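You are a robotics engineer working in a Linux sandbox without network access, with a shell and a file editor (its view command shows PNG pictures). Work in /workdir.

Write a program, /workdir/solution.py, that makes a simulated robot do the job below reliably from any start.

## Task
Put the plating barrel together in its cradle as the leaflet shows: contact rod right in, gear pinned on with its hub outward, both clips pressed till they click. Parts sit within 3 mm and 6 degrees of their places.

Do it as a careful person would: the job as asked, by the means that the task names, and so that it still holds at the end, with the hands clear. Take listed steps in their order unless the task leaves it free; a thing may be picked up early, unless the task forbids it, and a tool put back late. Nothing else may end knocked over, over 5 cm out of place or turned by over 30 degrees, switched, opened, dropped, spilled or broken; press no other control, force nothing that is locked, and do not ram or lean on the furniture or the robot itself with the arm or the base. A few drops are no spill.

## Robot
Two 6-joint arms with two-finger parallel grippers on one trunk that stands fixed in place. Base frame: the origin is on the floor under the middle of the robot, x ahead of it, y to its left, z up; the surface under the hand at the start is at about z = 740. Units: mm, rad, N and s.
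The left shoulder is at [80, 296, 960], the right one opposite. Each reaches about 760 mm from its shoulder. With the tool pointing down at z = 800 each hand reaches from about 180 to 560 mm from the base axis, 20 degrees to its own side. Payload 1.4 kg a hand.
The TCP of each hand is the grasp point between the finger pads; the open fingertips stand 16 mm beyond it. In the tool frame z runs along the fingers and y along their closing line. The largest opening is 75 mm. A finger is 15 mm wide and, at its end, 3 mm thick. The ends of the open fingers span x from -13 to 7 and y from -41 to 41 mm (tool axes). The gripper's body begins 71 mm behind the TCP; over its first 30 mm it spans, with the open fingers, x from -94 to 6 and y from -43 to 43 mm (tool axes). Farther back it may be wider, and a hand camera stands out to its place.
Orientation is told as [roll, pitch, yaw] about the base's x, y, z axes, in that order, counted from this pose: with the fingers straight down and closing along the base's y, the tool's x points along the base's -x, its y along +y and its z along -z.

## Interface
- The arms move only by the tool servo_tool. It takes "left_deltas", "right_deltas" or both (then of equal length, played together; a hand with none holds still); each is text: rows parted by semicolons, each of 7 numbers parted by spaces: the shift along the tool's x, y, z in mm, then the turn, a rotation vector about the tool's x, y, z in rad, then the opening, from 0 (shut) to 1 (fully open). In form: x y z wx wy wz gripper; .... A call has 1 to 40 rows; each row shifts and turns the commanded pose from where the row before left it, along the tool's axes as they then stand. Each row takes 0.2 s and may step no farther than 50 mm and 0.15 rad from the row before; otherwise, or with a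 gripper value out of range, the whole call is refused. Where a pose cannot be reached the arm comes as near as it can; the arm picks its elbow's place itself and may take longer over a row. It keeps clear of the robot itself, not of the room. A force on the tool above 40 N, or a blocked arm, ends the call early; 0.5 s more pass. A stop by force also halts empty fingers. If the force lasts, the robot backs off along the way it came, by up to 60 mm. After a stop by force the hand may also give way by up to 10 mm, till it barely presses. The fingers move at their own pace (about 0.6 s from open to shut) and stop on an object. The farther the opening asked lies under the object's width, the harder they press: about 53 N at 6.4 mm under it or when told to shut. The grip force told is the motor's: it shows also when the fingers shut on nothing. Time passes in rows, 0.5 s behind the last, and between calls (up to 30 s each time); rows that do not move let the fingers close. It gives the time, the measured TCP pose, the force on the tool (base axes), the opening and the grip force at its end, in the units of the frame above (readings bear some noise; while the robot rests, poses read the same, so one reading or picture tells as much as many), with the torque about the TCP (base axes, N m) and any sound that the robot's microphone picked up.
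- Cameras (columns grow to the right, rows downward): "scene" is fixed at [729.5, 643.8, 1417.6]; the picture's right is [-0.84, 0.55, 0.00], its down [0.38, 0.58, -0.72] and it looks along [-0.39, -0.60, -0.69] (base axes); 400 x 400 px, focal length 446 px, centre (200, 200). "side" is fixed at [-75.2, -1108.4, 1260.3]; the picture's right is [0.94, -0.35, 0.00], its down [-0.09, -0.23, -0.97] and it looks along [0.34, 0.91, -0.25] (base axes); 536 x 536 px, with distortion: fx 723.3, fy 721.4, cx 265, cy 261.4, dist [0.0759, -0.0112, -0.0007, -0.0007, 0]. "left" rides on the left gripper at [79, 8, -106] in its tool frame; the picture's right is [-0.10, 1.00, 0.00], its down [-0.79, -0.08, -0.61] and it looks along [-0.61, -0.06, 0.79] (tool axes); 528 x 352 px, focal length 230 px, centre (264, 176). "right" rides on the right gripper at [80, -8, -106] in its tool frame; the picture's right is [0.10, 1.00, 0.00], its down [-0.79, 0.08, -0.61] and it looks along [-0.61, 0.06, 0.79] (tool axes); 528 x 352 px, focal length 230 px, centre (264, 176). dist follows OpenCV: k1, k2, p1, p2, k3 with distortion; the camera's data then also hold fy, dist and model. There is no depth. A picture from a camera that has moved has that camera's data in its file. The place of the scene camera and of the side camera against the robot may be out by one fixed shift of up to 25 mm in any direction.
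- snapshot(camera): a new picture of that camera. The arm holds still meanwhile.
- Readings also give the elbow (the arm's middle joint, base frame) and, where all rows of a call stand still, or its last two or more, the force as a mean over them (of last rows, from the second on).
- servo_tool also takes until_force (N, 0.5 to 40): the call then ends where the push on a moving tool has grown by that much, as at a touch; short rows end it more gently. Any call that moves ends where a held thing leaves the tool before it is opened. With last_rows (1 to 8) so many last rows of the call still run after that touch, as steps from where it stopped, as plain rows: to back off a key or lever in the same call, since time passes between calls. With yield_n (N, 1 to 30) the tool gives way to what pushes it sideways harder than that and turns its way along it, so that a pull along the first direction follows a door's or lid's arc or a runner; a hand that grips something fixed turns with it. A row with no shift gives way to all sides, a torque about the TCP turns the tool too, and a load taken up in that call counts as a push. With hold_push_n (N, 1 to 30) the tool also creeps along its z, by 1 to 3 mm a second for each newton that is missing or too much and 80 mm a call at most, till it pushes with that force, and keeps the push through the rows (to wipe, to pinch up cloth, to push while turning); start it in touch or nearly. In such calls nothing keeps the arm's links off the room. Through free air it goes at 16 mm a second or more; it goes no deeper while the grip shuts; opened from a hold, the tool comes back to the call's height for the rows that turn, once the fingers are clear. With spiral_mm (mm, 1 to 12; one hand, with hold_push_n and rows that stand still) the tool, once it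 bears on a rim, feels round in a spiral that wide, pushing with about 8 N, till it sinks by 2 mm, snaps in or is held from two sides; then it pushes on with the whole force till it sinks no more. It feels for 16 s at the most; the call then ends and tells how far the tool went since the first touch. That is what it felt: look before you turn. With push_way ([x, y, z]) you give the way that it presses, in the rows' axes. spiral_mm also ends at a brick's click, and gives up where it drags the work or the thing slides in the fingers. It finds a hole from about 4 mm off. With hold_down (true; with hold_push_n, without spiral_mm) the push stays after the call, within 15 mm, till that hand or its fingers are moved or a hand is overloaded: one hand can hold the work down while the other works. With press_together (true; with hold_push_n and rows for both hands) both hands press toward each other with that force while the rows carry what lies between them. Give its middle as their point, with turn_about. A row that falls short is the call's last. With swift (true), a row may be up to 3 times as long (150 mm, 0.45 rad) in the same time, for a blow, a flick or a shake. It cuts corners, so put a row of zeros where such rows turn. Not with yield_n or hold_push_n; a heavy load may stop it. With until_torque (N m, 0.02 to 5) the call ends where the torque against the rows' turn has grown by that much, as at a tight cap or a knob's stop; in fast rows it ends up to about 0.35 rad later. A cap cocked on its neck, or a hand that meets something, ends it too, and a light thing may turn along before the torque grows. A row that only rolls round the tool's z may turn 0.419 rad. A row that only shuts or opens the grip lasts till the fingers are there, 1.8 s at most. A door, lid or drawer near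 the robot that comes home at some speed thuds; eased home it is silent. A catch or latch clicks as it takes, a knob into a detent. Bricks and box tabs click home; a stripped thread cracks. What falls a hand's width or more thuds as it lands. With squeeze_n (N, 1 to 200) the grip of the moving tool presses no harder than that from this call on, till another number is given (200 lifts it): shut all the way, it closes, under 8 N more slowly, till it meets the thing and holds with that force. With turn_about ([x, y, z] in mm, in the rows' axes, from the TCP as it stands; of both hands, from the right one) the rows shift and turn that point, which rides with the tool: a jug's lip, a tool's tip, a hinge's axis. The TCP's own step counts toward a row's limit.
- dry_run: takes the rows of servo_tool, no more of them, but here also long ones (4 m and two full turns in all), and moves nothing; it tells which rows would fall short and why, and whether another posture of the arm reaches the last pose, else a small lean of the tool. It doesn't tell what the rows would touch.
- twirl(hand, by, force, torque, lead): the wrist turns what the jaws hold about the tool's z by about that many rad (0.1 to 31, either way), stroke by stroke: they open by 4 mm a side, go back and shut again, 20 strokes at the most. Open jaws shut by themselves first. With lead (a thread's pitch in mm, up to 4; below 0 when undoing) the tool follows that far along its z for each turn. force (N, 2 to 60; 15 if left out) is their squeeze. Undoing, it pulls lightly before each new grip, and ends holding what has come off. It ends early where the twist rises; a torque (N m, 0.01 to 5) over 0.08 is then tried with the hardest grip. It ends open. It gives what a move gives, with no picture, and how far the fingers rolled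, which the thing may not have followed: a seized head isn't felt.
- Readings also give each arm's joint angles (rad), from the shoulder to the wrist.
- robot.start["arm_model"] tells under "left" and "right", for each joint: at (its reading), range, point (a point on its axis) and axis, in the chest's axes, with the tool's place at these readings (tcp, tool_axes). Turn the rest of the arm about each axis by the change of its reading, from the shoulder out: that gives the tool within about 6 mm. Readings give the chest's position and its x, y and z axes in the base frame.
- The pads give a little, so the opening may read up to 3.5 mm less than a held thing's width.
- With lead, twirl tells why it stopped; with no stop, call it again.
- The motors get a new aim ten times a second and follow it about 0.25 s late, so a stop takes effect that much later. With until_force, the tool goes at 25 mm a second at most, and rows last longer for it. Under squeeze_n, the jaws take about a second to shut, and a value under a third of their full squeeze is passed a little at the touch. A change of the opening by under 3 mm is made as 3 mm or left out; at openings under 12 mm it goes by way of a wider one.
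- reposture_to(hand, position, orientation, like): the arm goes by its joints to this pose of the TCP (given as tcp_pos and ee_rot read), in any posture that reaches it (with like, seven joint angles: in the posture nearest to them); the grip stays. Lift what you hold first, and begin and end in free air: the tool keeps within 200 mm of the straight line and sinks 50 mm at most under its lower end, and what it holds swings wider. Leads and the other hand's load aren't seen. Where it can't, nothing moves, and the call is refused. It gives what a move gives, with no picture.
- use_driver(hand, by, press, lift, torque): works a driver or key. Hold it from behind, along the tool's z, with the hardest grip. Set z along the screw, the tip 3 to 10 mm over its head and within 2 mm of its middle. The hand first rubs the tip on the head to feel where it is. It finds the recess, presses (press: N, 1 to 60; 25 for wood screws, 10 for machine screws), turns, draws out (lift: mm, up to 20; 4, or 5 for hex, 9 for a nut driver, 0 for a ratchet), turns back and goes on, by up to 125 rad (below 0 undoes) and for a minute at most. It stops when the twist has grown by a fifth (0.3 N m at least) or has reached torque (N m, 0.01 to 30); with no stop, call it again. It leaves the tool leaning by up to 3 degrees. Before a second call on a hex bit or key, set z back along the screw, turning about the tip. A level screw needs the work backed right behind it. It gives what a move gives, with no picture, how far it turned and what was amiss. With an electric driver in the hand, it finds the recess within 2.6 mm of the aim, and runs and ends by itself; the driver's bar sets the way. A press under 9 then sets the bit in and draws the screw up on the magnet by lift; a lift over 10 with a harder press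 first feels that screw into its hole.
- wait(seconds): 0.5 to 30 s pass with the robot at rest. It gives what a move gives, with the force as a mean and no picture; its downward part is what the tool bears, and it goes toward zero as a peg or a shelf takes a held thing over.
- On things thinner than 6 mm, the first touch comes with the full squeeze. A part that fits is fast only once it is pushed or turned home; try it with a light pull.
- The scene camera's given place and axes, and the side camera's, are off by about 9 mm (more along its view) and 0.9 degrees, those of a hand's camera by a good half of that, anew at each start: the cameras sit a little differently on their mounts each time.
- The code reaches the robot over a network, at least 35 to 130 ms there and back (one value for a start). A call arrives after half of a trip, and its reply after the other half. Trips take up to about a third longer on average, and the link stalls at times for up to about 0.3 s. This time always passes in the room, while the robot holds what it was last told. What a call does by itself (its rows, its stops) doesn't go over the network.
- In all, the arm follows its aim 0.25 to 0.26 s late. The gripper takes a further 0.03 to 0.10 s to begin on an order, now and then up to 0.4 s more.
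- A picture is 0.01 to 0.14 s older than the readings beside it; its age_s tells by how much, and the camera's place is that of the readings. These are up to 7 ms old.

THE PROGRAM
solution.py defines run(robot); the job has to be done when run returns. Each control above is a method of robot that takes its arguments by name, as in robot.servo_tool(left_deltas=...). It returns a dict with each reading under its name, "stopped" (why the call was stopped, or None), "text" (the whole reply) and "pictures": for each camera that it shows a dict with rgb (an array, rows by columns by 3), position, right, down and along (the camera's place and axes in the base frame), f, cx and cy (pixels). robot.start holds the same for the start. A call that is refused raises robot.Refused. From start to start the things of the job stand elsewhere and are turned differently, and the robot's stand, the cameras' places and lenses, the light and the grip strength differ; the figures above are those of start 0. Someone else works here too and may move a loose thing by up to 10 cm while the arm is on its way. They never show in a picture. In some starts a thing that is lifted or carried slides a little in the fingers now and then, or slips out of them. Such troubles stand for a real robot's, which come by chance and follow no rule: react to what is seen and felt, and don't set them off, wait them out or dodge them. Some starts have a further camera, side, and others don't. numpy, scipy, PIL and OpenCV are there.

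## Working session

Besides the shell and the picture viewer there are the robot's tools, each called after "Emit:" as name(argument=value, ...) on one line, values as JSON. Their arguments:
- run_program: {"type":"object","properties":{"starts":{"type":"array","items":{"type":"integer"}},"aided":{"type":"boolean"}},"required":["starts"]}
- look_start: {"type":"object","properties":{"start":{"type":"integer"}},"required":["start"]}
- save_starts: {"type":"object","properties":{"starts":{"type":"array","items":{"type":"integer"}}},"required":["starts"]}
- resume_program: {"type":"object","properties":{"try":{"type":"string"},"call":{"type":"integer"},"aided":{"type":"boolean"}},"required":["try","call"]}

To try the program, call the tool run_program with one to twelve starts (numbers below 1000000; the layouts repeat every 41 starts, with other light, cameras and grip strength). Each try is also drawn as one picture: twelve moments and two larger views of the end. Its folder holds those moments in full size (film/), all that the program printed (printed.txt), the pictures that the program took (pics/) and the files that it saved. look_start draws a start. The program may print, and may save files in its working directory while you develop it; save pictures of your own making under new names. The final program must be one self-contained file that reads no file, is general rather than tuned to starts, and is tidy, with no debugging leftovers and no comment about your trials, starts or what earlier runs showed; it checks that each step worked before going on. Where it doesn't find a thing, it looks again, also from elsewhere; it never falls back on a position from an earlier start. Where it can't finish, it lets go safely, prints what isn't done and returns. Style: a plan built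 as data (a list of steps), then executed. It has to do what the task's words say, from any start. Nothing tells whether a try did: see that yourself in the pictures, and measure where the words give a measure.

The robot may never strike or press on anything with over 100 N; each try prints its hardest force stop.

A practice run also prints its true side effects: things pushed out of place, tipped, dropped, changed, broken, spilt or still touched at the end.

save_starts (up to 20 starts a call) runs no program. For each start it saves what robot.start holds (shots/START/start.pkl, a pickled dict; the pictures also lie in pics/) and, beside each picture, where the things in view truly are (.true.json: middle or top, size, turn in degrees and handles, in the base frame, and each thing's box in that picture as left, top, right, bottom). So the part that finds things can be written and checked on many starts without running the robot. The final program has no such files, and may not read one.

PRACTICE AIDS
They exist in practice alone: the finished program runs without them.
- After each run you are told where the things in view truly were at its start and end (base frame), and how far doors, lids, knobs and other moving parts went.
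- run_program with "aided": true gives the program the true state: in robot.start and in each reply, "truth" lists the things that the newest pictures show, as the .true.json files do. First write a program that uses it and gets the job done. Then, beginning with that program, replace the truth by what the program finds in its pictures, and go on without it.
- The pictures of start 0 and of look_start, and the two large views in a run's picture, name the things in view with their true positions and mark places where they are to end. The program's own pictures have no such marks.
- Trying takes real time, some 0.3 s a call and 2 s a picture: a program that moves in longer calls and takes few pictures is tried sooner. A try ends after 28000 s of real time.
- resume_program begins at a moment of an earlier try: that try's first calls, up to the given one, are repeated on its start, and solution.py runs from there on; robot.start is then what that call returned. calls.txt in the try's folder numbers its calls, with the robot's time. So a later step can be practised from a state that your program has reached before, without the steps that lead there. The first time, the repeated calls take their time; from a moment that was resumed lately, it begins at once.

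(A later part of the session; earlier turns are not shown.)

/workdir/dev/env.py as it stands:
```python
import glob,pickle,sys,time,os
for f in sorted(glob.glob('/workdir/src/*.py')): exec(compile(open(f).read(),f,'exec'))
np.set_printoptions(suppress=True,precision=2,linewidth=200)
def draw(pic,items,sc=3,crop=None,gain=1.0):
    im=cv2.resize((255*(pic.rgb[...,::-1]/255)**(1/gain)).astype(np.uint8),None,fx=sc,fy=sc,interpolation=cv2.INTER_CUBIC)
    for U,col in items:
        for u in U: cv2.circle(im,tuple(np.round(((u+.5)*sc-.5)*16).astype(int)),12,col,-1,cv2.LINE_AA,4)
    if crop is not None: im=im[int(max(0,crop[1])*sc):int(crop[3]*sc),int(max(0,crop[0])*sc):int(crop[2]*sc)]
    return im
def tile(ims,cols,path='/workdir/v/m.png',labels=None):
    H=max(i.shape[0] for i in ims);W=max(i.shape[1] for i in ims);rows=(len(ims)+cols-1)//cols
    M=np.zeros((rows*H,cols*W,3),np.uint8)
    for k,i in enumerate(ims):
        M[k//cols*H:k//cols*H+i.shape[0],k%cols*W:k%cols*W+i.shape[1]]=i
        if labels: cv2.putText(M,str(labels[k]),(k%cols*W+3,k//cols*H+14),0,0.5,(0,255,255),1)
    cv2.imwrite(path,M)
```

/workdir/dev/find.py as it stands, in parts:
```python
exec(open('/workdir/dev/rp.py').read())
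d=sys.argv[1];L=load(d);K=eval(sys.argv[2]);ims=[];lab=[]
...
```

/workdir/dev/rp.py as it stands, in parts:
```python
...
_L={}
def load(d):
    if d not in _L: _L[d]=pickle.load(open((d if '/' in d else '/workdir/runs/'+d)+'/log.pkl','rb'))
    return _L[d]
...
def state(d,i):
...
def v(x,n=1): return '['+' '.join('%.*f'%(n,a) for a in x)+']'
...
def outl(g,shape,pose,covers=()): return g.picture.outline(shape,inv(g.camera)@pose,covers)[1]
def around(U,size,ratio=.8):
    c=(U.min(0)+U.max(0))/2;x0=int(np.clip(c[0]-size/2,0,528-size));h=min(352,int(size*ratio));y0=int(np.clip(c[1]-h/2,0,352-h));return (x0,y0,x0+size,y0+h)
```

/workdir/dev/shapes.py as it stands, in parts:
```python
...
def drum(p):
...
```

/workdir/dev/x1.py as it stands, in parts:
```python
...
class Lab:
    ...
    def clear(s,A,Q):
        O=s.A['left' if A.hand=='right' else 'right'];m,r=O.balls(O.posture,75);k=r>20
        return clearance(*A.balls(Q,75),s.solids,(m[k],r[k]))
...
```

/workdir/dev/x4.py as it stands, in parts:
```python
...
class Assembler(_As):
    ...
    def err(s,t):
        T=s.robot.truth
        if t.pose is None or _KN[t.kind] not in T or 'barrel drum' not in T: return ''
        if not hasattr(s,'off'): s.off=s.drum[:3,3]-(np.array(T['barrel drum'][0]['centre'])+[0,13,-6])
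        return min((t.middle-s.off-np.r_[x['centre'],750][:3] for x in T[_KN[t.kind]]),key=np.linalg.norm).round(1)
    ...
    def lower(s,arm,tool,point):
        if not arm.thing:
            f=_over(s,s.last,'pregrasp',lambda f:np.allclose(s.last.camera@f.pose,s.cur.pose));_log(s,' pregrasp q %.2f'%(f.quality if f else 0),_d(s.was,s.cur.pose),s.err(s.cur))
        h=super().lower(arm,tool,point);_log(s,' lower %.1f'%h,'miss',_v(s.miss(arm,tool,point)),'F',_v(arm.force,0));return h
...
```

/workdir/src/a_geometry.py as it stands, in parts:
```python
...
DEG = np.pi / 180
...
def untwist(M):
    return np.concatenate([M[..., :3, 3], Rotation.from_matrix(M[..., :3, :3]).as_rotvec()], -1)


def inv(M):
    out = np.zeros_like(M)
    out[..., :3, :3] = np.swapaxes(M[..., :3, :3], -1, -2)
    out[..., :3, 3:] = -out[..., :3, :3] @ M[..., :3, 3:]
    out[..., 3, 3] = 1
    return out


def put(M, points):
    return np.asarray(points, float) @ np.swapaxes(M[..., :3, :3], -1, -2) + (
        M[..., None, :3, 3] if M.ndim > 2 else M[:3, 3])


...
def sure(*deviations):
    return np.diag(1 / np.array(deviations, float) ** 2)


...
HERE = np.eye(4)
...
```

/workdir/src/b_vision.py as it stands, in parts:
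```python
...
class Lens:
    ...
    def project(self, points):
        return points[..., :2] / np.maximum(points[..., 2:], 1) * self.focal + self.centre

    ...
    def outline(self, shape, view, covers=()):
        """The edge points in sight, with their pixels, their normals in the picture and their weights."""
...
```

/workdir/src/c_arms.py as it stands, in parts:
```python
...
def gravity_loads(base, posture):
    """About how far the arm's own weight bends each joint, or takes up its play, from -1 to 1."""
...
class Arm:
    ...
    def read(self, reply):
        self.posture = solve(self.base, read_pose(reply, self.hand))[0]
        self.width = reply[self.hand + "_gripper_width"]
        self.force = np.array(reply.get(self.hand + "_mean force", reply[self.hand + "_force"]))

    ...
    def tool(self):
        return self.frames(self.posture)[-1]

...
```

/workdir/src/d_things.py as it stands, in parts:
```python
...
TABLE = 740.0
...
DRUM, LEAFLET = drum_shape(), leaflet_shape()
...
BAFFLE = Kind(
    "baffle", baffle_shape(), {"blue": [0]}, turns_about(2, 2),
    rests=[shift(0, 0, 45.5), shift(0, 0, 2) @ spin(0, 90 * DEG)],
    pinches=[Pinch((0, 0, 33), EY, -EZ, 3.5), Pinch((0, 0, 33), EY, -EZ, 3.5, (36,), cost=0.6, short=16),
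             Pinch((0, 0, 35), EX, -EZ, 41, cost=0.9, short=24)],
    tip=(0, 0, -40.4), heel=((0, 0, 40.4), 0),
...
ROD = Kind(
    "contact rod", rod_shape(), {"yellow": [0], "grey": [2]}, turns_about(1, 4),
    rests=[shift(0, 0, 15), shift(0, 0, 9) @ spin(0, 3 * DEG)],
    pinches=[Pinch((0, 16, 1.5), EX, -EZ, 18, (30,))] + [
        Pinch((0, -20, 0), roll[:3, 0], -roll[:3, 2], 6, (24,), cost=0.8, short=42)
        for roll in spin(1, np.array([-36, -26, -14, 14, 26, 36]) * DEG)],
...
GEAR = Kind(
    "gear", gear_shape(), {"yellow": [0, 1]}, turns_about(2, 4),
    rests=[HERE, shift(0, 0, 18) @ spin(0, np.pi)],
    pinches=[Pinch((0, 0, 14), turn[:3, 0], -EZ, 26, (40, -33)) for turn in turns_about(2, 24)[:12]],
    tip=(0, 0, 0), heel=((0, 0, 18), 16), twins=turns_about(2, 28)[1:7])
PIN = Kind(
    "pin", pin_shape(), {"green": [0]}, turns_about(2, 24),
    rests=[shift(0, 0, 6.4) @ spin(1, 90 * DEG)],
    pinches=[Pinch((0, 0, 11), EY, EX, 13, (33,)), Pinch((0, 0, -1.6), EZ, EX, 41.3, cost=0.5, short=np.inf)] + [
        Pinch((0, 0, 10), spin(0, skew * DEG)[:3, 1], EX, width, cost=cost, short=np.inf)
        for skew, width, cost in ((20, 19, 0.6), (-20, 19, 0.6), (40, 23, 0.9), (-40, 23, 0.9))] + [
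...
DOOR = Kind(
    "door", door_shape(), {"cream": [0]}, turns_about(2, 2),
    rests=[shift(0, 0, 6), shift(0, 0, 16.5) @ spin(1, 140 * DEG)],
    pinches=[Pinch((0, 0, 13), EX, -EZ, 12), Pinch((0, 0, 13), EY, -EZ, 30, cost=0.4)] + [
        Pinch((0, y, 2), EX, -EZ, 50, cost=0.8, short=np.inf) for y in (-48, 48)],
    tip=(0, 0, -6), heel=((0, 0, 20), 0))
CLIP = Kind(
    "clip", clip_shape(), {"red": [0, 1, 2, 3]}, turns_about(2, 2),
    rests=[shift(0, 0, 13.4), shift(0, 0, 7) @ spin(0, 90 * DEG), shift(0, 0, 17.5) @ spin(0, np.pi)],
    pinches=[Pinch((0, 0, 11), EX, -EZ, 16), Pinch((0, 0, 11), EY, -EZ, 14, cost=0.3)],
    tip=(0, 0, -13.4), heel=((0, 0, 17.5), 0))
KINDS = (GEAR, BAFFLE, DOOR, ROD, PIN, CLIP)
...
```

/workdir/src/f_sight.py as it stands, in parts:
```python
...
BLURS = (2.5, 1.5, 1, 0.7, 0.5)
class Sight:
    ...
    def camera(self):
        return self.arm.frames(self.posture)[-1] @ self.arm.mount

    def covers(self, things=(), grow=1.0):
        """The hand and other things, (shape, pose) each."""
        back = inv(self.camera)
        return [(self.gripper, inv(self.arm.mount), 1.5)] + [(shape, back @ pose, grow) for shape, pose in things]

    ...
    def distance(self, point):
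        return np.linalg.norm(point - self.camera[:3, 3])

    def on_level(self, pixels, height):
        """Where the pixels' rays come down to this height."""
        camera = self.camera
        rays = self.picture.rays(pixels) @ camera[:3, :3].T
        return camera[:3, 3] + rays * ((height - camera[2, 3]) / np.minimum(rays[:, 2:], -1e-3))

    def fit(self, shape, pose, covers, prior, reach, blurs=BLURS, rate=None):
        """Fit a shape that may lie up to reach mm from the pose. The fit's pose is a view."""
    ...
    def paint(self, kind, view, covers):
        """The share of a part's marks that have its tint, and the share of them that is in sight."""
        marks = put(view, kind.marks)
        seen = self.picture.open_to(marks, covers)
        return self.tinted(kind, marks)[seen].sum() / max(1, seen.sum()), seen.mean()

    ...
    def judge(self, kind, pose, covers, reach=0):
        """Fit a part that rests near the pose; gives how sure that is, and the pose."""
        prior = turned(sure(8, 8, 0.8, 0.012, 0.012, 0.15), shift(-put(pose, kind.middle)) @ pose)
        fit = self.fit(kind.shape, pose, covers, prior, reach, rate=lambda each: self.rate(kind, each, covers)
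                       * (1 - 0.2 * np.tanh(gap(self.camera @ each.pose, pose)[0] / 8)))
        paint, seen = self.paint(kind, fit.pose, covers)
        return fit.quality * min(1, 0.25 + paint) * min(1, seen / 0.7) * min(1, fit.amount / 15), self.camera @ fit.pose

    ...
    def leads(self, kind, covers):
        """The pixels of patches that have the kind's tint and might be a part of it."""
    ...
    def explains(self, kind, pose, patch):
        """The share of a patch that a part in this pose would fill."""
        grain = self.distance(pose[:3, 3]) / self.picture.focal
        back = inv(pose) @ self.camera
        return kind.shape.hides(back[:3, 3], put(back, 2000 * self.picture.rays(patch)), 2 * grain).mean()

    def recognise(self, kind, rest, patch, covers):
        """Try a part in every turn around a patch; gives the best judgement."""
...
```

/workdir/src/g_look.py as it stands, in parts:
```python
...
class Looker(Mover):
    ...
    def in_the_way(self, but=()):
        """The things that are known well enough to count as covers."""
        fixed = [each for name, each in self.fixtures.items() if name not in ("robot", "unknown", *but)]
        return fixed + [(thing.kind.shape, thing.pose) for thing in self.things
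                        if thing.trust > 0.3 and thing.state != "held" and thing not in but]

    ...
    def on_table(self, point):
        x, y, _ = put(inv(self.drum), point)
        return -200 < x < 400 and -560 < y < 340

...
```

```bash
cd /workdir; for s in 14 9 2 8 35 26; do head -9 runs/014_start$s/trace.txt | cut -c1-200; done; ls runs/014_start14 runs/014_start2 | head -50; cat dev/sub.py; cat dev/t16.py
```

```text
 47  160s survey cpu 30 drum [477.4 -50.3 808.0] leaflet True [165 -80] q [0.60 0.63 0.52 0.67 0.45 0.68 0.59 0.65 0.71 0.76 0.64 0.55 0.47 0.77] cast ['[0.17 0.24]', '[0.07 0.19]']
 47  160s    baffle 0.55 [-122 130 -23] [-1.3  0.7  0.5]
 47  160s    contact rod 0.41 [101 171 -53] [ 1.7 -3.5  0. ]
 47  160s    gear 0.63 [-51 -132 -59] [-1.6  0.1 -0.1]
 47  160s    pin 0.43 [103 -80 -62] [ 0.3 -1.4  0.4]
 47  160s    door 0.49 [14 200 -55] [ 3.1 -1.  -0.2]
 47  160s    clip 0.43 [-109 -211 -52] [-2.4  1.3  0.6]
 47  160s    clip 0.39 [-37 -269 -52] [0.3 0.4 0.6]
 47  160s STEP 0 baffle into its slot
 46  157s survey cpu 32 drum [550.0 -7.0 808.0] leaflet True [181 10] q [0.61 0.65 0.69 0.50 0.67 0.48 0.69 0.54 0.53 0.67 0.46 0.55 0.64 0.66] cast ['[0.04 0.13]', '[0.10 0.16]']
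 46  157s    baffle 0.65 [-122 128 -22] [0.7 0.3 0.9]
 46  157s    contact rod 0.38 [100 169 -53] [ 2.9 -6.7  0. ]
 46  157s    gear 0.65 [-18 -185 -59] [-3.   0.   0.1]
 46  157s    pin 0.45 [127 -114 -62] [-1.1 -1.4  0.3]
 46  157s    door 0.42 [-133 -76 -56] [-4.8  1.7 -0.5]
 46  157s    clip 0.34 [72 -182 -53] [-2.2 -1.3  0.4]
 46  157s    clip 0.46 [-40 -296 -53] [-4.6 -0.7  0.4]
 46  157s STEP 0 baffle into its slot
 58  218s survey cpu 42 drum [438.4 -11.2 808.0] leaflet True [153 65] q [0.62 0.68 0.61 0.66 0.64 0.52 0.56 0.64 0.59 0.54 0.43 0.44 0.67 0.49] cast ['[0.05 0.14]', '[0.06 0.14]']
 58  218s    baffle 0.77 [-122 129 -22] [1.2 1.9 0.8]
 58  218s    contact rod 0.25 [97 173 -53] [ 1.5 -3.1 -0. ]
 58  218s    gear 0.58 [-154 -171 -59] [-8.5  0.7  0.4]
 58  218s    pin 0.47 [-69 -194 -61] [-10.   -0.4   0.6]
 58  218s    door 0.57 [-156 -35 -56] [-5.6  1.5 -0.8]
 58  218s    clip 0.30 [-2 -181 -53] [-8.8 -2.8  0.3]
 58  218s    clip 0.50 [1 -304 -53] [-10.9   0.3   0.4]
 58  218s STEP 0 baffle into its slot
 37  104s survey cpu 22 drum [436.4 48.0 808.0] leaflet True [169 -110] q [0.57 0.59 0.61 0.52 0.61 0.63 0.61 0.63 0.63 0.60 0.63 0.55 0.64 0.67] cast ['[0.02 0.17]', '[0.02 0.14]']
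 37  104s    baffle 0.57 [-120 129 -23] [ 0.6 -0.2  0.4]
 37  104s    contact rod 0.40 [99 171 -53] [ 0.5 -3.  -0.1]
 37  104s    gear 0.69 [-112 -81 -59] [-0.4  1.5 -0. ]
 37  104s    pin 0.39 [74 -114 -62] [-1.8 -3.6  0.3]
 37  104s    door 0.61 [-3 195 -56] [ 2.1 -2.5 -0.6]
 37  104s    clip 0.45 [-153 -172 -53] [-0.5  1.7  0.2]
 37  104s    clip 0.35 [-19 -287 -53] [-1.7 -0.9  0.4]
 37  104s STEP 0 baffle into its slot
 52  185s survey cpu 34 drum [448.1 -0.2 808.0] leaflet True [165 35] q [0.63 0.80 0.70 0.74 0.66 0.66 0.71 0.60 0.62 0.75 0.53 0.74 0.71 0.61] cast ['[0.02 0.13]', '[0.08 0.17]']
 52  185s    baffle 0.58 [-122 130 -23] [-1.1  1.   0.3]
 52  185s    contact rod 0.00  
 52  185s    gear 0.71 [-141 -208 -58] [-4.1 -2.4  0.9]
 52  185s    pin 0.54 [94 -47 -62] [-4.  -2.   0.4]
 52  185s    door 0.57 [-154 28 -56] [-2.2  2.4 -1. ]
 52  185s    clip 0.55 [-42 -194 -53] [-3.4  1.   0.1]
 52  185s    clip 0.47 [38 -256 -53] [-4.7 -1.   0.3]
 52  185s STEP 0 baffle into its slot
 38  116s survey cpu 23 drum [483.2 54.4 808.0] leaflet True [161 55] q [0.74 0.74 0.72 0.69 0.61 0.69 0.66 0.58 0.60 0.70 0.52 0.61 0.71 0.73] cast ['[0.04 0.13]', '[0.09 0.15]']
 38  116s    baffle 0.56 [-120 129 -22] [-2.  -2.4  0.6]
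 38  116s    contact rod 0.37 [99 170 -53] [-3.2 -2.9 -0.1]
 38  116s    gear 0.70 [-103 -138 -59] [ 2.7 -3.8 -0. ]
 38  116s    pin 0.45 [92 -116 -62] [ 2.4 -2.6  0.4]
 38  116s    door 0.47 [-76 207 -56] [-4.9 -3.3 -0.5]
 38  116s    clip 0.56 [30 -216 -53] [2.3 1.4 0.4]
 38  116s    clip 0.49 [-73 -297 -53] [ 4.5 -0.6  0.1]
 38  116s STEP 0 baffle into its slot
runs/014_start14:
calls.txt
film
film.png
pics
printed.txt
solution.py
state0.pkl
state1.pkl
trace.txt

runs/014_start2:
calls.txt
film
film.png
pics
printed.txt
solution.py
state0.pkl
state1.pkl
state2.pkl
state3.pkl
trace.txt
def sub(f,a,b):
    s=open('/workdir/'+f).read();assert s.count(a)>=1,(f,a);open('/workdir/'+f,'w').write(s.replace(a,b))
exec(open('/workdir/dev/env.py').read())
sys.path.insert(0,'/workdir/dev');from layouts import layout
NAMES={'baffle plate':BAFFLE,'contact rod':ROD,'drive gear':GEAR,'lock pin':PIN,'barrel door':DOOR,'door clip':CLIP}
def truepose(name,t):
    k=NAMES[name];y=t['yaw']*DEG+{BAFFLE:np.pi/2,ROD:-np.pi/2,GEAR:0,PIN:-np.pi/2,DOOR:np.pi/2,CLIP:np.pi/2}[k];r=k.rests[0]
    return shift(t['centre'][0],t['centre'][1],740)@spin(2,y)@shift(-put(r,k.middle)*[1,1,0])@r
class Rb: pass
def world(n,cls):
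    r=Rb();r.start=pickle.load(open(f'/workdir/shots/{n}/start.pkl','rb'));P=cls(r);D,th=layout(n);P.drum=shift(*D,808);P.fixtures.update(drum=(DRUM,P.drum),jig=(JIG,P.drum));del P.fixtures['unknown']
    P.fixtures['leaflet']=(LEAFLET,shift(D[0]+max([140]+[t['centre'][0]-D[0]+25 for k in('lock pin','door clip','barrel door') for t in th.get(k,[]) if t['centre'][1]-D[1]>-200]),D[1]+20,740))
    th.setdefault('baffle plate',[dict(centre=D+[-120,130],yaw=-90)]);th.setdefault('contact rod',[dict(centre=D+[100,173.5],yaw=90)])
    for name,k in NAMES.items():
        for thing,t in zip([x for x in P.things if x.kind is k],th.get(name,[])):
            thing.pose=truepose(name,t);thing.trust=.5
            if k.holder: P.fixtures[k.name+' holder']=(k.holder,thing.pose)
    return P
if __name__=='__main__':
  for n in eval(sys.argv[1]):
    P=world(n,Planner);o=f'{n:2d} {P.drum[0,3]:.0f},{P.drum[1,3]:4.0f}';t0=time.time()
    for step,thing in zip(PLAN,P.things):
        for _ in range(3):
            try: c,direct=P.choose(thing,step)
            except Trouble: o+=' |FAIL';break
            T=thing.pose@step.kind.grips[c.grip];lean=np.degrees(np.arcsin(-T[2,0]))
            o+=f' |{step.kind.name[0]}{step.kind.widths[c.grip]:.0f} {c.arm.hand[0].upper()}{lean:3.0f} {c.merit:3.1f}'+('' if direct else '>')
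            if direct: break
            thing.pose=c.goal;thing.detours+=1
        thing.pose=P.drum@step.seat;thing.state='placed'
    print(o,'%.0fs'%(time.time()-t0),flush=True)
```

```bash
cd /workdir; export OMP_NUM_THREADS=1; cat > dev/t24.py <<'E'
exec(open('/workdir/dev/rp.py').read())
ims=[];lab=[]
for d,i in (('014_start26',141),('014_start26',139),('014_start35',None),('014_start8',None)):
    L=load(d)
    if i is None: i=[n['pic'] for n in L['notes'] if n.get('tag')=='pregrasp'][1]
    A,g=state(d,i);t=A.things[1];cov=g.covers(A.in_the_way([t]))
    m,p=g.judge(ROD,t.pose,cov,6);U=outl(g,ROD.shape,p,cov)
    c=g.picture.project(put(inv(g.camera)@p,np.array([[0,0,0.]])))[0];crop=around(np.array([c,c]),200)
    ims+=[draw(g.picture,[],3.6,crop,1.3),draw(g.picture,[(U,(0,255,0))],3.6,crop,1.3)];lab+=['%s %d'%(d,i),'%.2f'%m]
tile(ims[:4],2,labels=lab[:4]);tile(ims[4:],2,'/workdir/v/n.png',labels=lab[4:])
E
python dev/t24.py
```

```text
(no output)
```

View /workdir/v/m.png

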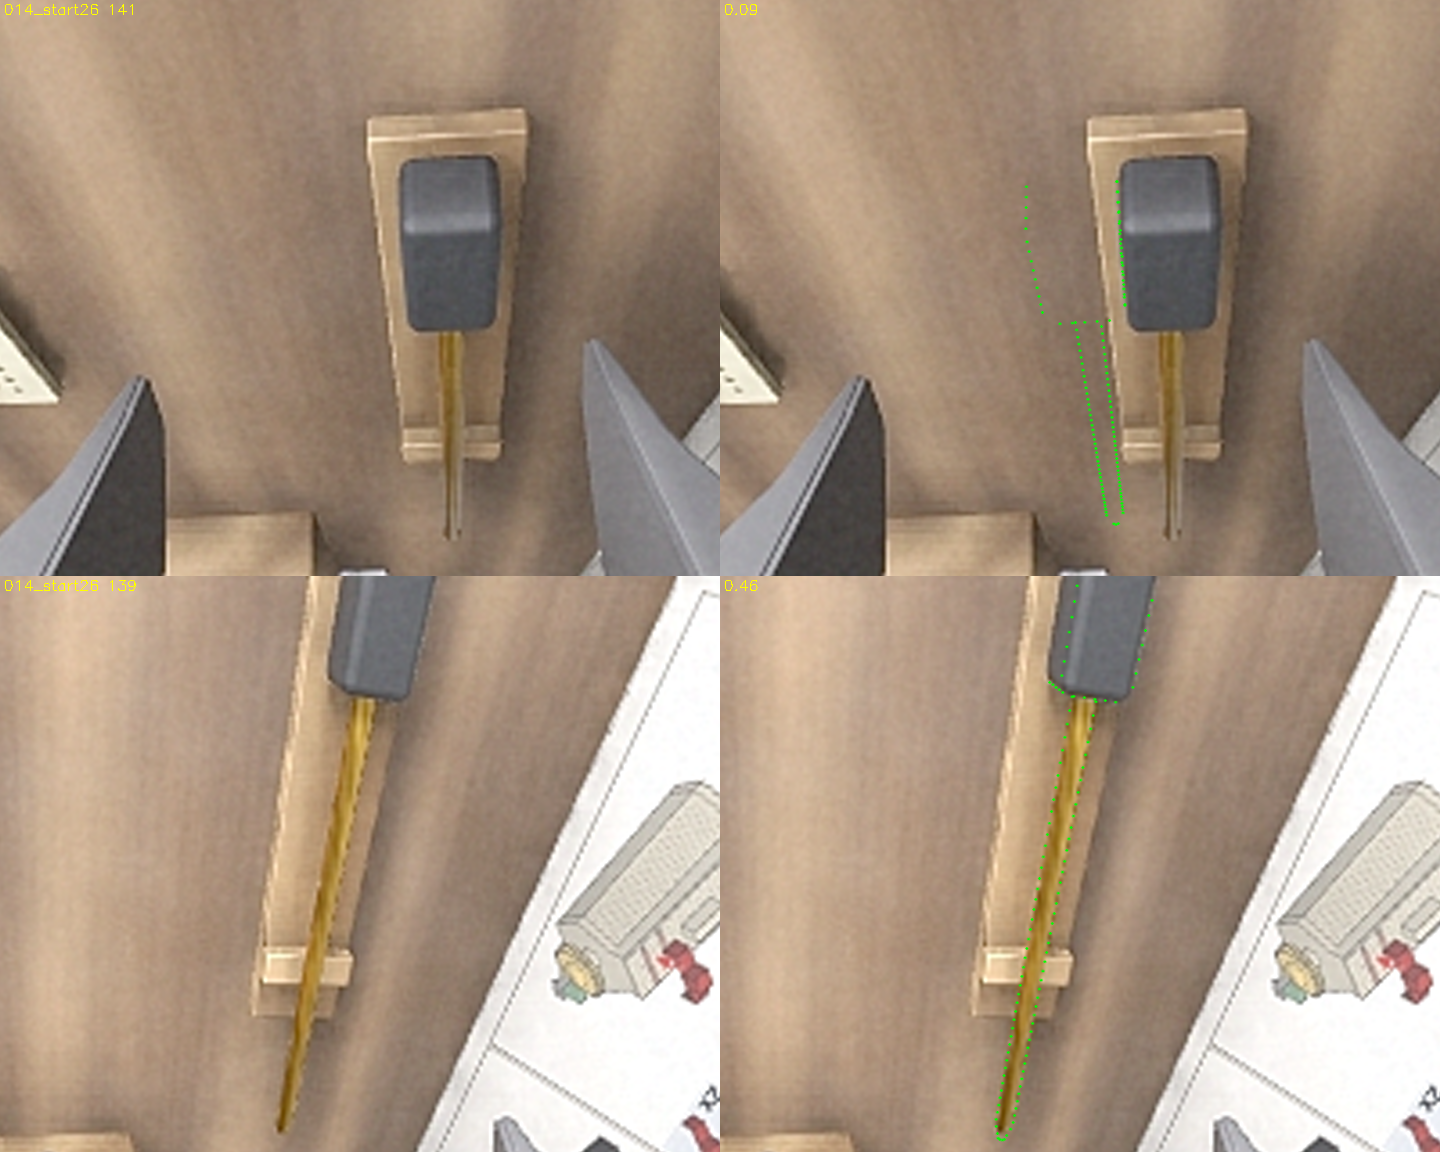

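```bash
cd /workdir; export OMP_NUM_THREADS=1; cat > dev/t25.py <<'E'
exec(open('/workdir/dev/rp.py').read())
L=load('014_start26')
for i in range(137,150):
    n,kw,r=L['log'][i];print(i,n,[k for k in kw],r.get('t'),r.get('left_tcp_pos'),r.get('left_ee_rot'),r.get('left_joint angles'),[ (p.get('age_s'),p['position']) for p in r.get('pictures',{}).values()] if n=='snapshot' else '',r.get('stopped'))
    for t in r.get('truth') or []:
        if 'rod' in t['name']: print('   ',t)
print(L['log'][141][2].keys());print(L['log'][141][2]['text']);print(L['log'][140][2]['text'])
A,g=state('014_start26',141);print(A.things[1].pose, g.camera)
E
python dev/t25.py
```

```text
137 servo_tool ['right_deltas'] 291.1 [376.6, 455.1, 1280.3] [-0.06, -1.382, 0.515] [-0.459, -0.347, 0.0, 1.47, 0.637, 1.567, 0.01]  None
    {'name': 'contact rod', 'centre': [595.0, 224.0, 755.0], 'size': [18.0, 18.0, 167.0], 'yaw': 90.0, 'tilt': 90, 'foot_top_z': [746.0, 764.0]}
138 servo_tool ['left_deltas'] 297.1 [546.6, 217.0, 891.0] [0.327, -0.148, -1.327] [0.257, 0.656, 0.0, 1.34, 0.789, 1.602, -1.051]  None
    {'name': 'contact rod', 'centre': [595.0, 224.0, 755.0], 'size': [18.0, 18.0, 167.0], 'yaw': 90.0, 'tilt': 90, 'foot_top_z': [746.0, 764.0]}
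139 snapshot ['camera'] None None None None [(0.11, array([498.2, 301.6, 981.3]))] None
    {'name': 'contact rod', 'centre': [595.0, 224.0, 755.0], 'size': [18.0, 18.0, 167.0], 'yaw': 90.0, 'tilt': 90, 'foot_top_z': [746.0, 764.0]}
140 servo_tool ['left_deltas'] 301.5 [595.6, 295.0, 812.2] [0.073, -0.398, -1.573] [-0.037, 1.21, 0.0, 0.592, 1.278, 1.171, -1.581]  None
    {'name': 'contact rod', 'centre': [595.0, 224.0, 755.0], 'size': [18.0, 18.0, 167.0], 'yaw': 90.0, 'tilt': 90, 'foot_top_z': [746.0, 764.0]}
141 snapshot ['camera'] None None None None [(0.128, array([595.9, 409.3, 879.7]))] None
    {'name': 'contact rod', 'centre': [595.0, 224.0, 755.0], 'size': [18.0, 18.0, 167.0], 'yaw': 90.0, 'tilt': 90, 'foot_top_z': [746.0, 764.0]}
142 wait ['seconds'] 303.3 [596.5, 294.9, 813.3] [0.077, -0.399, -1.574] [-0.037, 1.21, 0.0, 0.586, 1.279, 1.169, -1.581]  None
    {'name': 'contact rod', 'centre': [595.0, 224.0, 755.0], 'size': [18.0, 18.0, 167.0], 'yaw': 90.0, 'tilt': 90, 'foot_top_z': [746.0, 764.0]}
143 servo_tool ['left_deltas'] 306.1 [579.9, 203.7, 877.1] [0.098, 0.147, -1.904] [0.311, 1.037, 0.0, 0.721, 1.281, 1.714, -1.607]  None
    {'name': 'contact rod', 'centre': [595.0, 224.0, 755.0], 'size': [18.0, 18.0, 167.0], 'yaw': 90.0, 'tilt': 90, 'foot_top_z': [746.0, 764.0]}
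144 snapshot ['camera'] None None None None [(0.107, array([597.9, 264.1, 994.2]))] None
    {'name': 'contact rod', 'centre': [595.0, 224.0, 755.0], 'size': [18.0, 18.0, 167.0], 'yaw': 90.0, 'tilt': 90, 'foot_top_z': [746.0, 764.0]}
145 servo_tool ['left_deltas'] 310.5 [541.7, 222.5, 877.3] [0.129, 0.047, -1.386] [0.274, 0.918, 0.0, 0.92, 1.21, 1.67, -1.119]  None
    {'name': 'contact rod', 'centre': [595.0, 224.0, 755.0], 'size': [18.0, 18.0, 167.0], 'yaw': 90.0, 'tilt': 90, 'foot_top_z': [746.0, 764.0]}
146 snapshot ['camera'] None None None None [(0.115, array([522.5, 294.2, 987.4]))] None
    {'name': 'contact rod', 'centre': [595.0, 224.0, 755.0], 'size': [18.0, 18.0, 167.0], 'yaw': 90.0, 'tilt': 90, 'foot_top_z': [746.0, 764.0]}
147 servo_tool ['left_deltas'] 315.4 [590.5, 259.8, 812.4] [0.319, -0.393, -1.663] [0.033, 0.862, 0.0, 1.3, 0.658, 1.18, -1.503]  None
    {'name': 'contact rod', 'centre': [595.0, 224.0, 755.0], 'size': [18.0, 18.0, 167.0], 'yaw': 90.0, 'tilt': 90, 'foot_top_z': [746.0, 764.0]}
148 snapshot ['camera'] None None None None [(0.117, array([575.1, 374.5, 877.5]))] None
    {'name': 'contact rod', 'centre': [595.0, 224.0, 755.0], 'size': [18.0, 18.0, 167.0], 'yaw': 90.0, 'tilt': 90, 'foot_top_z': [746.0, 764.0]}
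149 servo_tool ['left_deltas'] 317.3 [591.3, 259.2, 795.5] [0.335, -0.396, -1.67] [0.033, 0.88, 0.0, 1.342, 0.583, 1.176, -1.503]  None
    {'name': 'contact rod', 'centre': [595.0, 224.0, 755.0], 'size': [18.0, 18.0, 167.0], 'yaw': 90.0, 'tilt': 90, 'foot_top_z': [746.0, 764.0]}
dict_keys(['stopped', 'text', 'taken', 'truth', 'pictures'])
taken
t: 301.5
left_tcp_pos: [595.6, 295.0, 812.2]
left_ee_rot: [0.073, -0.398, -1.573]
left_force: [-6.7, -2.0, 0.8]
left_mean force: [-5.75, -0.64, 0.13]
left_torque: [0.05, 0.0, 0.02]
left_gripper_width: 75.0
left_gripper_force: 0.1
left_joint angles: [-0.037, 1.21, 0.0, 0.592, 1.278, 1.171, -1.581]
left_elbow: [327.1, 310.2, 1053.1]
right_tcp_pos: [376.9, -452.2, 1280.4]
right_ee_rot: [-0.044, -1.388, -0.402]
right_force: [1.0, 0.0, 1.7]
right_mean force: [0.9, -0.05, 1.44]
right_torque: [0.0, 0.05, 0.07]
right_gripper_width: 75.0
right_gripper_force: 0.1
right_joint angles: [-0.449, -0.356, 0.0, 1.48, 0.628, 1.567, -0.009]
right_elbow: [-5.1, -269.2, 1206.9]
left joints allow a turn about the tool's z of: [0.349, -0.175]
chest position: [-0.0, 0.0, 959.9]
chest axes: [[1.0, 0.0, 0.0], [0.0, 1.0, 0.0], [0.0, 0.0, 1.0]]
[[  1.    -0.01  -0.   579.56]
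 [  0.01   1.     0.   279.3 ]
 [  0.    -0.     1.   754.11]
 [  0.     0.     0.     1.  ]] [[  1.    -0.06  -0.04 587.75]
 [ -0.06  -0.47  -0.88 417.12]
 [  0.04   0.88  -0.47 870.07]
 [  0.     0.     0.     1.  ]]
```

```bash
cd /workdir; export OMP_NUM_THREADS=1; cat > dev/t24.py <<'E'
exec(open('/workdir/dev/rp.py').read())
ims=[];lab=[]
d='014_start26'
P=state(d,141)[0].things[1].pose
for i in (141,144,146,148):
    A,g=state(d,i);cov=g.covers()
    it=[(outl(g,ROD.shape,P,cov),(0,255,0)),(outl(g,DRUM,A.drum,cov),(255,0,255)),(outl(g,LEAFLET,A.fixtures['leaflet'][1],cov),(255,0,255)),(g.picture.outline(g.gripper,inv(g.arm.mount))[1],(0,255,255))]
    ims+=[draw(g.picture,it,1.45,None,1.3)];lab+=['%d'%i];print(i,g.posture,gravity_loads(g.arm.base,g.posture))
print(g.arm.errors)
tile(ims[:4],2,labels=lab[:4])
E
python dev/t24.py
```

```text
141 [ 0.04  1.21 -0.98 -0.29 -0.4  -1.58] [ 0.    0.58  0.42  0.65  0.73 -0.  ]
144 [-0.31  1.04 -0.85 -0.29  0.14 -1.61] [ 0.    0.56  0.42  0.75 -0.33  0.  ]
146 [-0.27  0.92 -0.65 -0.36  0.1  -1.12] [ 0.    0.54  0.43  0.73 -0.23  0.  ]
148 [-0.03  0.86 -0.27 -0.91 -0.39 -1.5 ] [0.   0.53 0.43 0.96 0.7  0.  ]
[ 0.5   0.71 -3.58 -0.   -0.01  0.    0.01  0.01 -0.01  0.07 -0.01 -0.02  0.    0.02  0.01  0.    0.01 -0.  ]
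```

View /workdir/v/m.png

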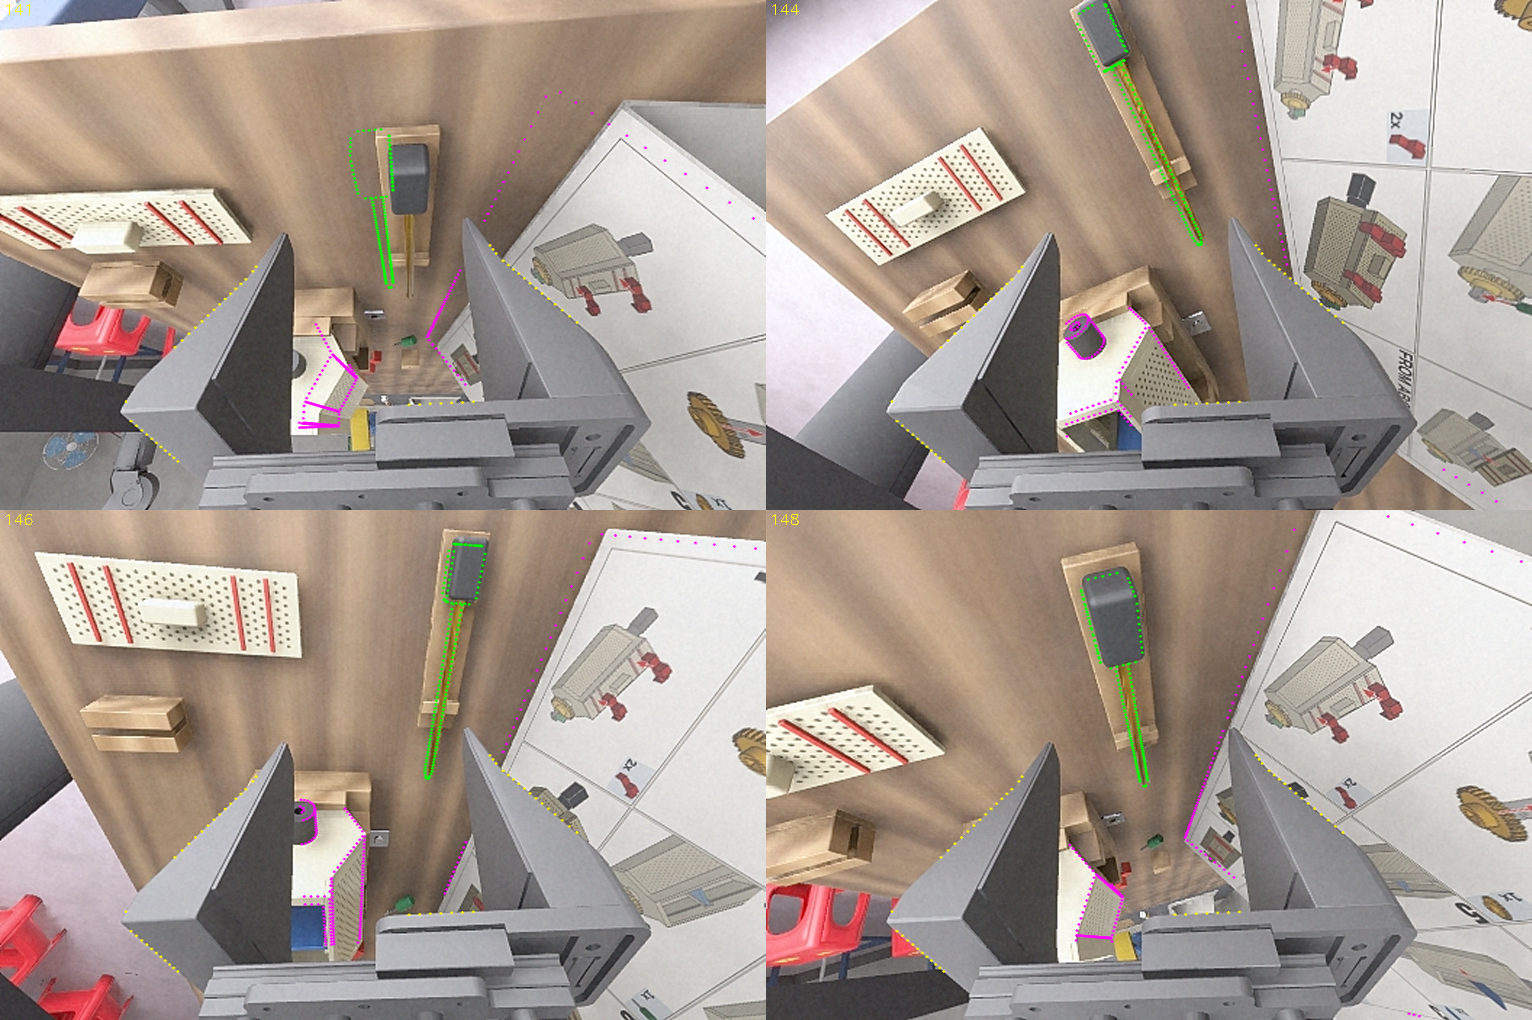

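```bash
cd /workdir; export OMP_NUM_THREADS=1; cat > dev/t26.py <<'E'
exec(open('/workdir/dev/rp.py').read())
out=[]
for d in sys.argv[2:]:
    L=load(d);S=[n for n in L['notes'] if n.get('tag')=='snap'];last={n['hand']:n for n in S}
    for n in S:
        if n['drum'] is None: continue
        A,g=state(d,n['pic']);A.drum=S[-1]['drum'];g.arm.errors=last[n['hand']]['errors'];g.arm.mount=last[n['hand']]['mount']
        held=[(g.arm.thing.kind.shape,g.arm.tool()@g.arm.held)] if g.arm.thing else []
        cov=g.covers([(t.kind.shape,t.pose) for t in A.things if t.state=='placed']+held)
        if g.picture.outline(DRUM,inv(g.camera)@A.drum,cov)[3].sum()<100: continue
        f=g.fit(DRUM,A.drum,cov,sure(20,20,20,.03,.03,.03),20,(4,*BLURS))
        if f.quality>.4 and f.amount>100: out.append(dict(run=d,pic=n['pic'],hand=n['hand'],posture=g.posture,view=f.pose,info=f.information,q=f.quality,err=untwist(inv(A.drum)@g.camera@f.pose),errors=g.arm.errors,mount=g.arm.mount,base=g.arm.base,drum=A.drum,held=bool(held)))
    _L.clear()
pickle.dump(out,open(sys.argv[1],'wb'))
E
python dev/t26.py /tmp/r1.pkl 014_start26 014_start8 013_start2 & python dev/t26.py /tmp/r2.pkl 014_start35 014_start9 013_start35; wait
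cat > dev/t27.py <<'E'
exec(open('/workdir/dev/rp.py').read())
R=pickle.load(open('/tmp/r1.pkl','rb'))+pickle.load(open('/tmp/r2.pkl','rb'));print(len(R))
for r in sorted(R,key=lambda r:-np.linalg.norm(r['err'][:3]))[:25]: print(r['run'],r['pic'],r['hand'],v(r['err'][:3]),v(r['err'][3:]/DEG),'q%.2f'%r['q'],v(r['posture'],2),'pitch %.2f true %.2f'%(r['posture'][1:4].sum(),r['posture'][1:4].sum()+r['errors'][7:10].sum()),r['held'])
p=np.array([r['posture'][1:4].sum()+r['errors'][7:10].sum() for r in R]);print(np.percentile(p,[0,5,25,50,75,95,100]));print(np.percentile([np.linalg.norm(r['err'][:3]) for r in R],[50,75,90,99]))
E
python dev/t27.py
```

```text
261
014_start8 92 left [2.1 -6.1 8.9] [4.9 3.0 -0.1] q0.52 [-0.63 0.55 -0.24 -0.67 0.26 0.60] pitch -0.37 true -0.34 True
013_start2 265 right [2.6 -4.2 -1.6] [-0.9 -0.1 -0.6] q0.51 [-0.07 0.89 0.05 -0.66 0.83 -1.52] pitch 0.28 true 0.34 True
014_start26 359 left [0.7 -0.6 4.8] [0.0 -1.0 -0.4] q0.44 [-0.81 0.72 -0.63 -0.29 0.24 -0.88] pitch -0.20 true -0.13 False
013_start2 270 right [2.3 -3.6 0.2] [-0.6 0.2 -0.4] q0.59 [-0.03 0.87 0.09 -0.74 0.85 -1.61] pitch 0.22 true 0.28 True
014_start8 216 right [-2.0 3.6 -0.6] [0.3 -0.0 0.5] q0.64 [0.67 0.83 -0.70 -0.45 0.43 0.59] pitch -0.32 true -0.27 False
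013_start35 571 left [2.3 3.4 0.5] [0.7 0.2 0.6] q0.64 [-0.49 0.52 -0.23 -0.61 0.04 0.36] pitch -0.31 true -0.35 False
013_start35 241 right [3.3 -1.5 -1.2] [-0.3 -0.6 -0.6] q0.57 [-0.04 0.81 0.20 -0.94 0.78 -1.48] pitch 0.07 true 0.08 True
014_start35 152 right [-2.9 -1.1 -2.1] [-0.7 0.4 0.8] q0.62 [0.60 0.44 -0.06 -0.29 -0.06 1.24] pitch 0.09 true 0.10 False
014_start8 89 left [0.6 -3.5 -0.9] [-0.3 0.0 -0.1] q0.55 [-0.63 0.61 -0.02 -0.93 0.27 0.61] pitch -0.34 true -0.32 True
014_start9 136 right [-1.9 3.0 -0.5] [0.2 0.1 0.2] q0.63 [0.84 0.84 -0.57 -0.84 -0.19 1.37] pitch -0.57 true -0.56 False
014_start8 210 left [0.1 3.3 -1.4] [0.2 0.1 0.3] q0.54 [-0.63 0.59 0.02 -0.98 0.26 0.59] pitch -0.37 true -0.34 True
013_start35 340 right [1.6 3.1 -0.5] [0.1 -0.1 0.2] q0.65 [0.56 0.10 0.57 -1.31 -0.44 -0.35] pitch -0.64 true -0.63 False
014_start26 31 right [1.4 -2.3 -2.1] [-0.9 0.2 -0.3] q0.60 [0.67 0.70 -0.34 -0.40 -0.24 0.89] pitch -0.05 true -0.01 False
014_start9 40 left [-1.1 -2.7 -1.7] [-0.0 0.3 -0.2] q0.53 [-0.54 0.86 -0.62 -0.26 -0.27 0.40] pitch -0.02 true -0.09 False
014_start9 66 left [-1.6 -2.9 -0.6] [-0.0 -0.0 -0.4] q0.61 [-0.17 0.74 -0.43 -0.75 -0.81 -0.57] pitch -0.44 true -0.51 False
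014_start9 259 right [2.4 0.3 2.2] [0.1 -0.4 -0.3] q0.60 [0.23 1.01 -0.69 -0.91 0.26 -0.23] pitch -0.58 true -0.57 False
013_start35 312 right [3.1 0.0 -0.7] [0.2 -0.2 0.1] q0.56 [0.20 0.32 0.87 -2.27 0.75 0.35] pitch -1.08 true -1.07 True
014_start9 270 right [-0.4 3.1 0.7] [-0.0 -0.0 0.1] q0.57 [0.26 0.96 -0.67 -0.87 0.20 -1.78] pitch -0.58 true -0.57 False
013_start2 367 right [2.0 -2.4 -0.6] [-0.5 -0.3 -0.2] q0.57 [-0.01 0.33 0.69 -1.65 0.72 -1.01] pitch -0.63 true -0.57 False
014_start35 336 right [-2.0 2.4 0.6] [-0.0 0.9 0.1] q0.58 [0.06 1.01 -0.23 -0.42 0.98 -1.16] pitch 0.36 true 0.37 True
014_start9 34 left [-0.0 -3.1 -0.7] [0.2 0.2 -0.1] q0.60 [-0.15 0.97 -0.85 -0.20 -0.24 1.83] pitch -0.08 true -0.15 False
013_start2 31 right [1.0 -2.8 -0.9] [-0.5 0.3 -0.2] q0.55 [0.41 0.25 0.17 -0.68 0.08 1.79] pitch -0.26 true -0.20 False
014_start9 238 right [0.1 3.1 0.3] [0.1 -0.0 0.3] q0.42 [0.16 0.83 -0.26 -1.29 0.48 0.10] pitch -0.72 true -0.71 False
014_start9 48 left [-2.2 -2.0 -0.6] [0.1 0.1 -0.2] q0.67 [-0.08 0.61 0.03 -0.74 -0.64 0.28] pitch -0.10 true -0.17 False
013_start2 42 left [-1.3 -2.3 -1.3] [0.2 0.2 0.1] q0.70 [-0.13 0.74 -0.48 -0.32 -0.05 0.55] pitch -0.06 true -0.06 False
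[-1.07 -0.76 -0.53 -0.34 -0.11  0.18  0.52]
[1.34 2.2  2.96 4.5 ]
```

```bash
cd /workdir; export OMP_NUM_THREADS=1; cat > dev/roc.py <<'E'
# usage: roc.py out.pkl runs...   recognitions in all free-hand pictures against the truth
exec(open('/workdir/dev/rp.py').read())
NM={ROD:'contact rod',PIN:'lock pin',GEAR:'drive gear',DOOR:'barrel door',CLIP:'door clip',BAFFLE:'baffle plate'}
out=[]
for d in sys.argv[2:]:
    L=load(d);S=[n for n in L['notes'] if n.get('tag')=='snap' and 'leaflet' in n['fixtures'] and n['held'] is None]
    T=[t for _,_,r in L['log'] for t in r.get('truth') or [] if t['name']=='barrel drum'][0]
    for n in S[:22]:
        A,g=state(d,n['pic']);off=A.drum[:2,3]-np.array(T['centre'][:2])-[0,13];truth=L['log'][n['pic']][2].get('truth') or []
        for K in KINDS:
            things=[t for t in A.things if t.kind is K and t.state=='loose']
            if not things: continue
            cov=g.covers(A.in_the_way(things),2);tr=[np.array(t['centre'][:2])+off for t in truth if t['name']==NM[K]]
            for p in g.leads(K,cov):
                if not A.on_table(g.on_level(p,TABLE+10).mean(0)): continue
                m,q=g.recognise(K,K.rests[0],p,cov)
                if q is None: continue
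                c=put(q,K.middle);e=min([np.linalg.norm(c[:2]-t) for t in tr]+[999]);pa,seen=g.paint(K,inv(g.camera)@q,cov)
                out.append(dict(run=d,pic=n['pic'],hand=n['hand'],kind=K.name,mark=m,err=e,paint=pa,seen=seen,expl=g.explains(K,q,p),dist=g.distance(c),n=len(p),pose=q,rel=put(inv(A.drum),c)))
    _L.clear()
pickle.dump(out,open(sys.argv[1],'wb'))
E
python dev/roc.py /tmp/r1.pkl 014_start26 014_start8 013_start2 & python dev/roc.py /tmp/r2.pkl 014_start35 014_start9; wait
cat > dev/t27.py <<'E'
exec(open('/workdir/dev/rp.py').read())
R=pickle.load(open('/tmp/r1.pkl','rb'))+pickle.load(open('/tmp/r2.pkl','rb'));print(len(R))
for K in KINDS:
    for name,f in (('true',lambda r:r['err']<12),('false',lambda r:r['err']>=12)):
        X=sorted([r for r in R if r['kind']==K.name and f(r)],key=lambda r:-r['mark'])
        print(K.name,name,len(X),v([r['mark'] for r in X][:(99 if name=='true' else 12)],2))
        if name=='false':
            for r in X[:3]:
                if r['mark']>.12: print('      ',r['run'],r['pic'],'mark %.2f err %.0f paint %.2f seen %.2f expl %.2f dist %.0f'%(r['mark'],r['err'],r['paint'],r['seen'],r['expl'],r['dist']),v(r['rel'],0))
E
python dev/t27.py
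```

```text
462
gear true 32 [0.82 0.80 0.77 0.76 0.76 0.75 0.75 0.74 0.72 0.72 0.69 0.69 0.68 0.67 0.67 0.67 0.66 0.66 0.66 0.65 0.62 0.60 0.57 0.53 0.52 0.50 0.48 0.30 0.29 0.28 0.22 0.20]
gear false 34 [0.16 0.15 0.11 0.11 0.11 0.11 0.10 0.10 0.09 0.09 0.09 0.08]
       014_start35 136 mark 0.16 err 435 paint 0.32 seen 0.73 expl 1.00 dist 373 [107 154 -59]
       014_start9 40 mark 0.15 err 26 paint 0.50 seen 0.67 expl 1.00 dist 387 [-22 -161 -59]
baffle true 23 [0.86 0.76 0.73 0.70 0.70 0.69 0.65 0.63 0.63 0.61 0.60 0.60 0.60 0.58 0.58 0.57 0.55 0.55 0.54 0.44 0.43 0.34 0.21]
baffle false 0 []
door true 49 [0.66 0.63 0.62 0.59 0.59 0.58 0.56 0.56 0.56 0.55 0.55 0.54 0.53 0.53 0.53 0.53 0.52 0.52 0.50 0.50 0.49 0.48 0.47 0.46 0.46 0.46 0.45 0.44 0.42 0.42 0.41 0.40 0.39 0.38 0.38 0.36 0.33 0.29 0.27 0.26 0.26 0.24 0.21 0.21 0.17 0.17 0.16 0.14 0.05]
door false 27 [0.59 0.36 0.34 0.29 0.26 0.25 0.23 0.17 0.16 0.15 0.12 0.11]
       014_start8 34 mark 0.59 err 16 paint 0.86 seen 0.70 expl 1.00 dist 269 [-15 209 -55]
       014_start8 40 mark 0.36 err 13 paint 0.86 seen 0.97 expl 0.92 dist 315 [3 187 -55]
       014_start26 212 mark 0.34 err 13 paint 0.83 seen 0.97 expl 0.97 dist 209 [-83 208 -56]
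contact rod true 25 [0.55 0.52 0.51 0.50 0.47 0.45 0.45 0.44 0.43 0.42 0.41 0.40 0.40 0.38 0.33 0.32 0.32 0.30 0.29 0.29 0.24 0.18 0.11 0.10 0.08]
contact rod false 34 [0.36 0.33 0.27 0.26 0.25 0.17 0.17 0.13 0.09 0.05 0.05 0.03]
       014_start26 42 mark 0.36 err 42 paint 0.87 seen 0.50 expl 1.00 dist 383 [99 131 -53]
       013_start2 44 mark 0.33 err 32 paint 0.85 seen 0.43 expl 1.00 dist 362 [98 144 -53]
       014_start35 56 mark 0.27 err 43 paint 0.80 seen 0.50 expl 1.00 dist 387 [101 132 -53]
pin true 33 [0.69 0.65 0.58 0.58 0.57 0.56 0.55 0.55 0.55 0.54 0.53 0.52 0.52 0.52 0.51 0.51 0.51 0.50 0.50 0.50 0.50 0.50 0.49 0.48 0.48 0.46 0.46 0.44 0.41 0.41 0.41 0.24 0.00]
pin false 5 [0.66 0.57 0.55 0.39 0.08]
       014_start8 364 mark 0.66 err 21 paint 0.93 seen 1.00 expl 1.00 dist 177 [-74 -174 -62]
       014_start8 339 mark 0.57 err 21 paint 0.63 seen 1.00 expl 1.00 dist 172 [70 -90 -62]
       014_start8 362 mark 0.55 err 23 paint 0.97 seen 1.00 expl 1.00 dist 199 [-77 -173 -62]
clip true 49 [0.66 0.59 0.56 0.53 0.51 0.51 0.51 0.50 0.50 0.50 0.49 0.49 0.49 0.48 0.47 0.46 0.45 0.45 0.44 0.44 0.44 0.43 0.43 0.42 0.42 0.41 0.41 0.41 0.41 0.41 0.40 0.40 0.40 0.40 0.39 0.38 0.37 0.37 0.36 0.35 0.35 0.33 0.32 0.31 0.31 0.25 0.19 0.17 0.10]
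clip false 151 [0.25 0.24 0.20 0.19 0.19 0.18 0.18 0.18 0.18 0.17 0.17 0.17]
       014_start35 31 mark 0.25 err 20 paint 0.63 seen 0.63 expl 1.00 dist 281 [23 -253 -53]
       013_start2 46 mark 0.24 err 30 paint 0.87 seen 1.00 expl 1.00 dist 410 [-13 -154 -53]
       014_start35 54 mark 0.20 err 307 paint 0.20 seen 0.83 expl 1.00 dist 196 [-157 88 -53]
```

```bash
cd /workdir; export OMP_NUM_THREADS=1; cat > dev/t24.py <<'E'
exec(open('/workdir/dev/rp.py').read())
R=pickle.load(open('/tmp/r1.pkl','rb'))+pickle.load(open('/tmp/r2.pkl','rb'))
X=[r for r in R if r['kind']=='pin' and r['dist']<260 and r['mark']>.3];X.sort(key=lambda r:-r['err']);X=X[:4]+X[4::2][:5]
ims=[];lab=[]
for r in X:
    A,g=state(r['run'],r['pic']);cov=g.covers(A.in_the_way([A.things[3]]),2)
    J=[g.judge(PIN,r['pose']@t,cov) for t in (HERE,PIN.twins[0])]
    if r['err']>12: J=J[::-1]
    U=outl(g,PIN.shape,J[0][1],cov);crop=around(U,80)
    ims+=[draw(g.picture,[],3.2,crop,1.3),draw(g.picture,[(U,(0,0,255))],3.2,crop,1.3)];lab+=['%s %d'%(r['run'][4:],r['pic']),'right %.2f wrong %.2f'%(J[0][0],J[1][0])]
tile(ims,6,labels=lab)
E
python dev/t24.py
```

```text
(no output)
```

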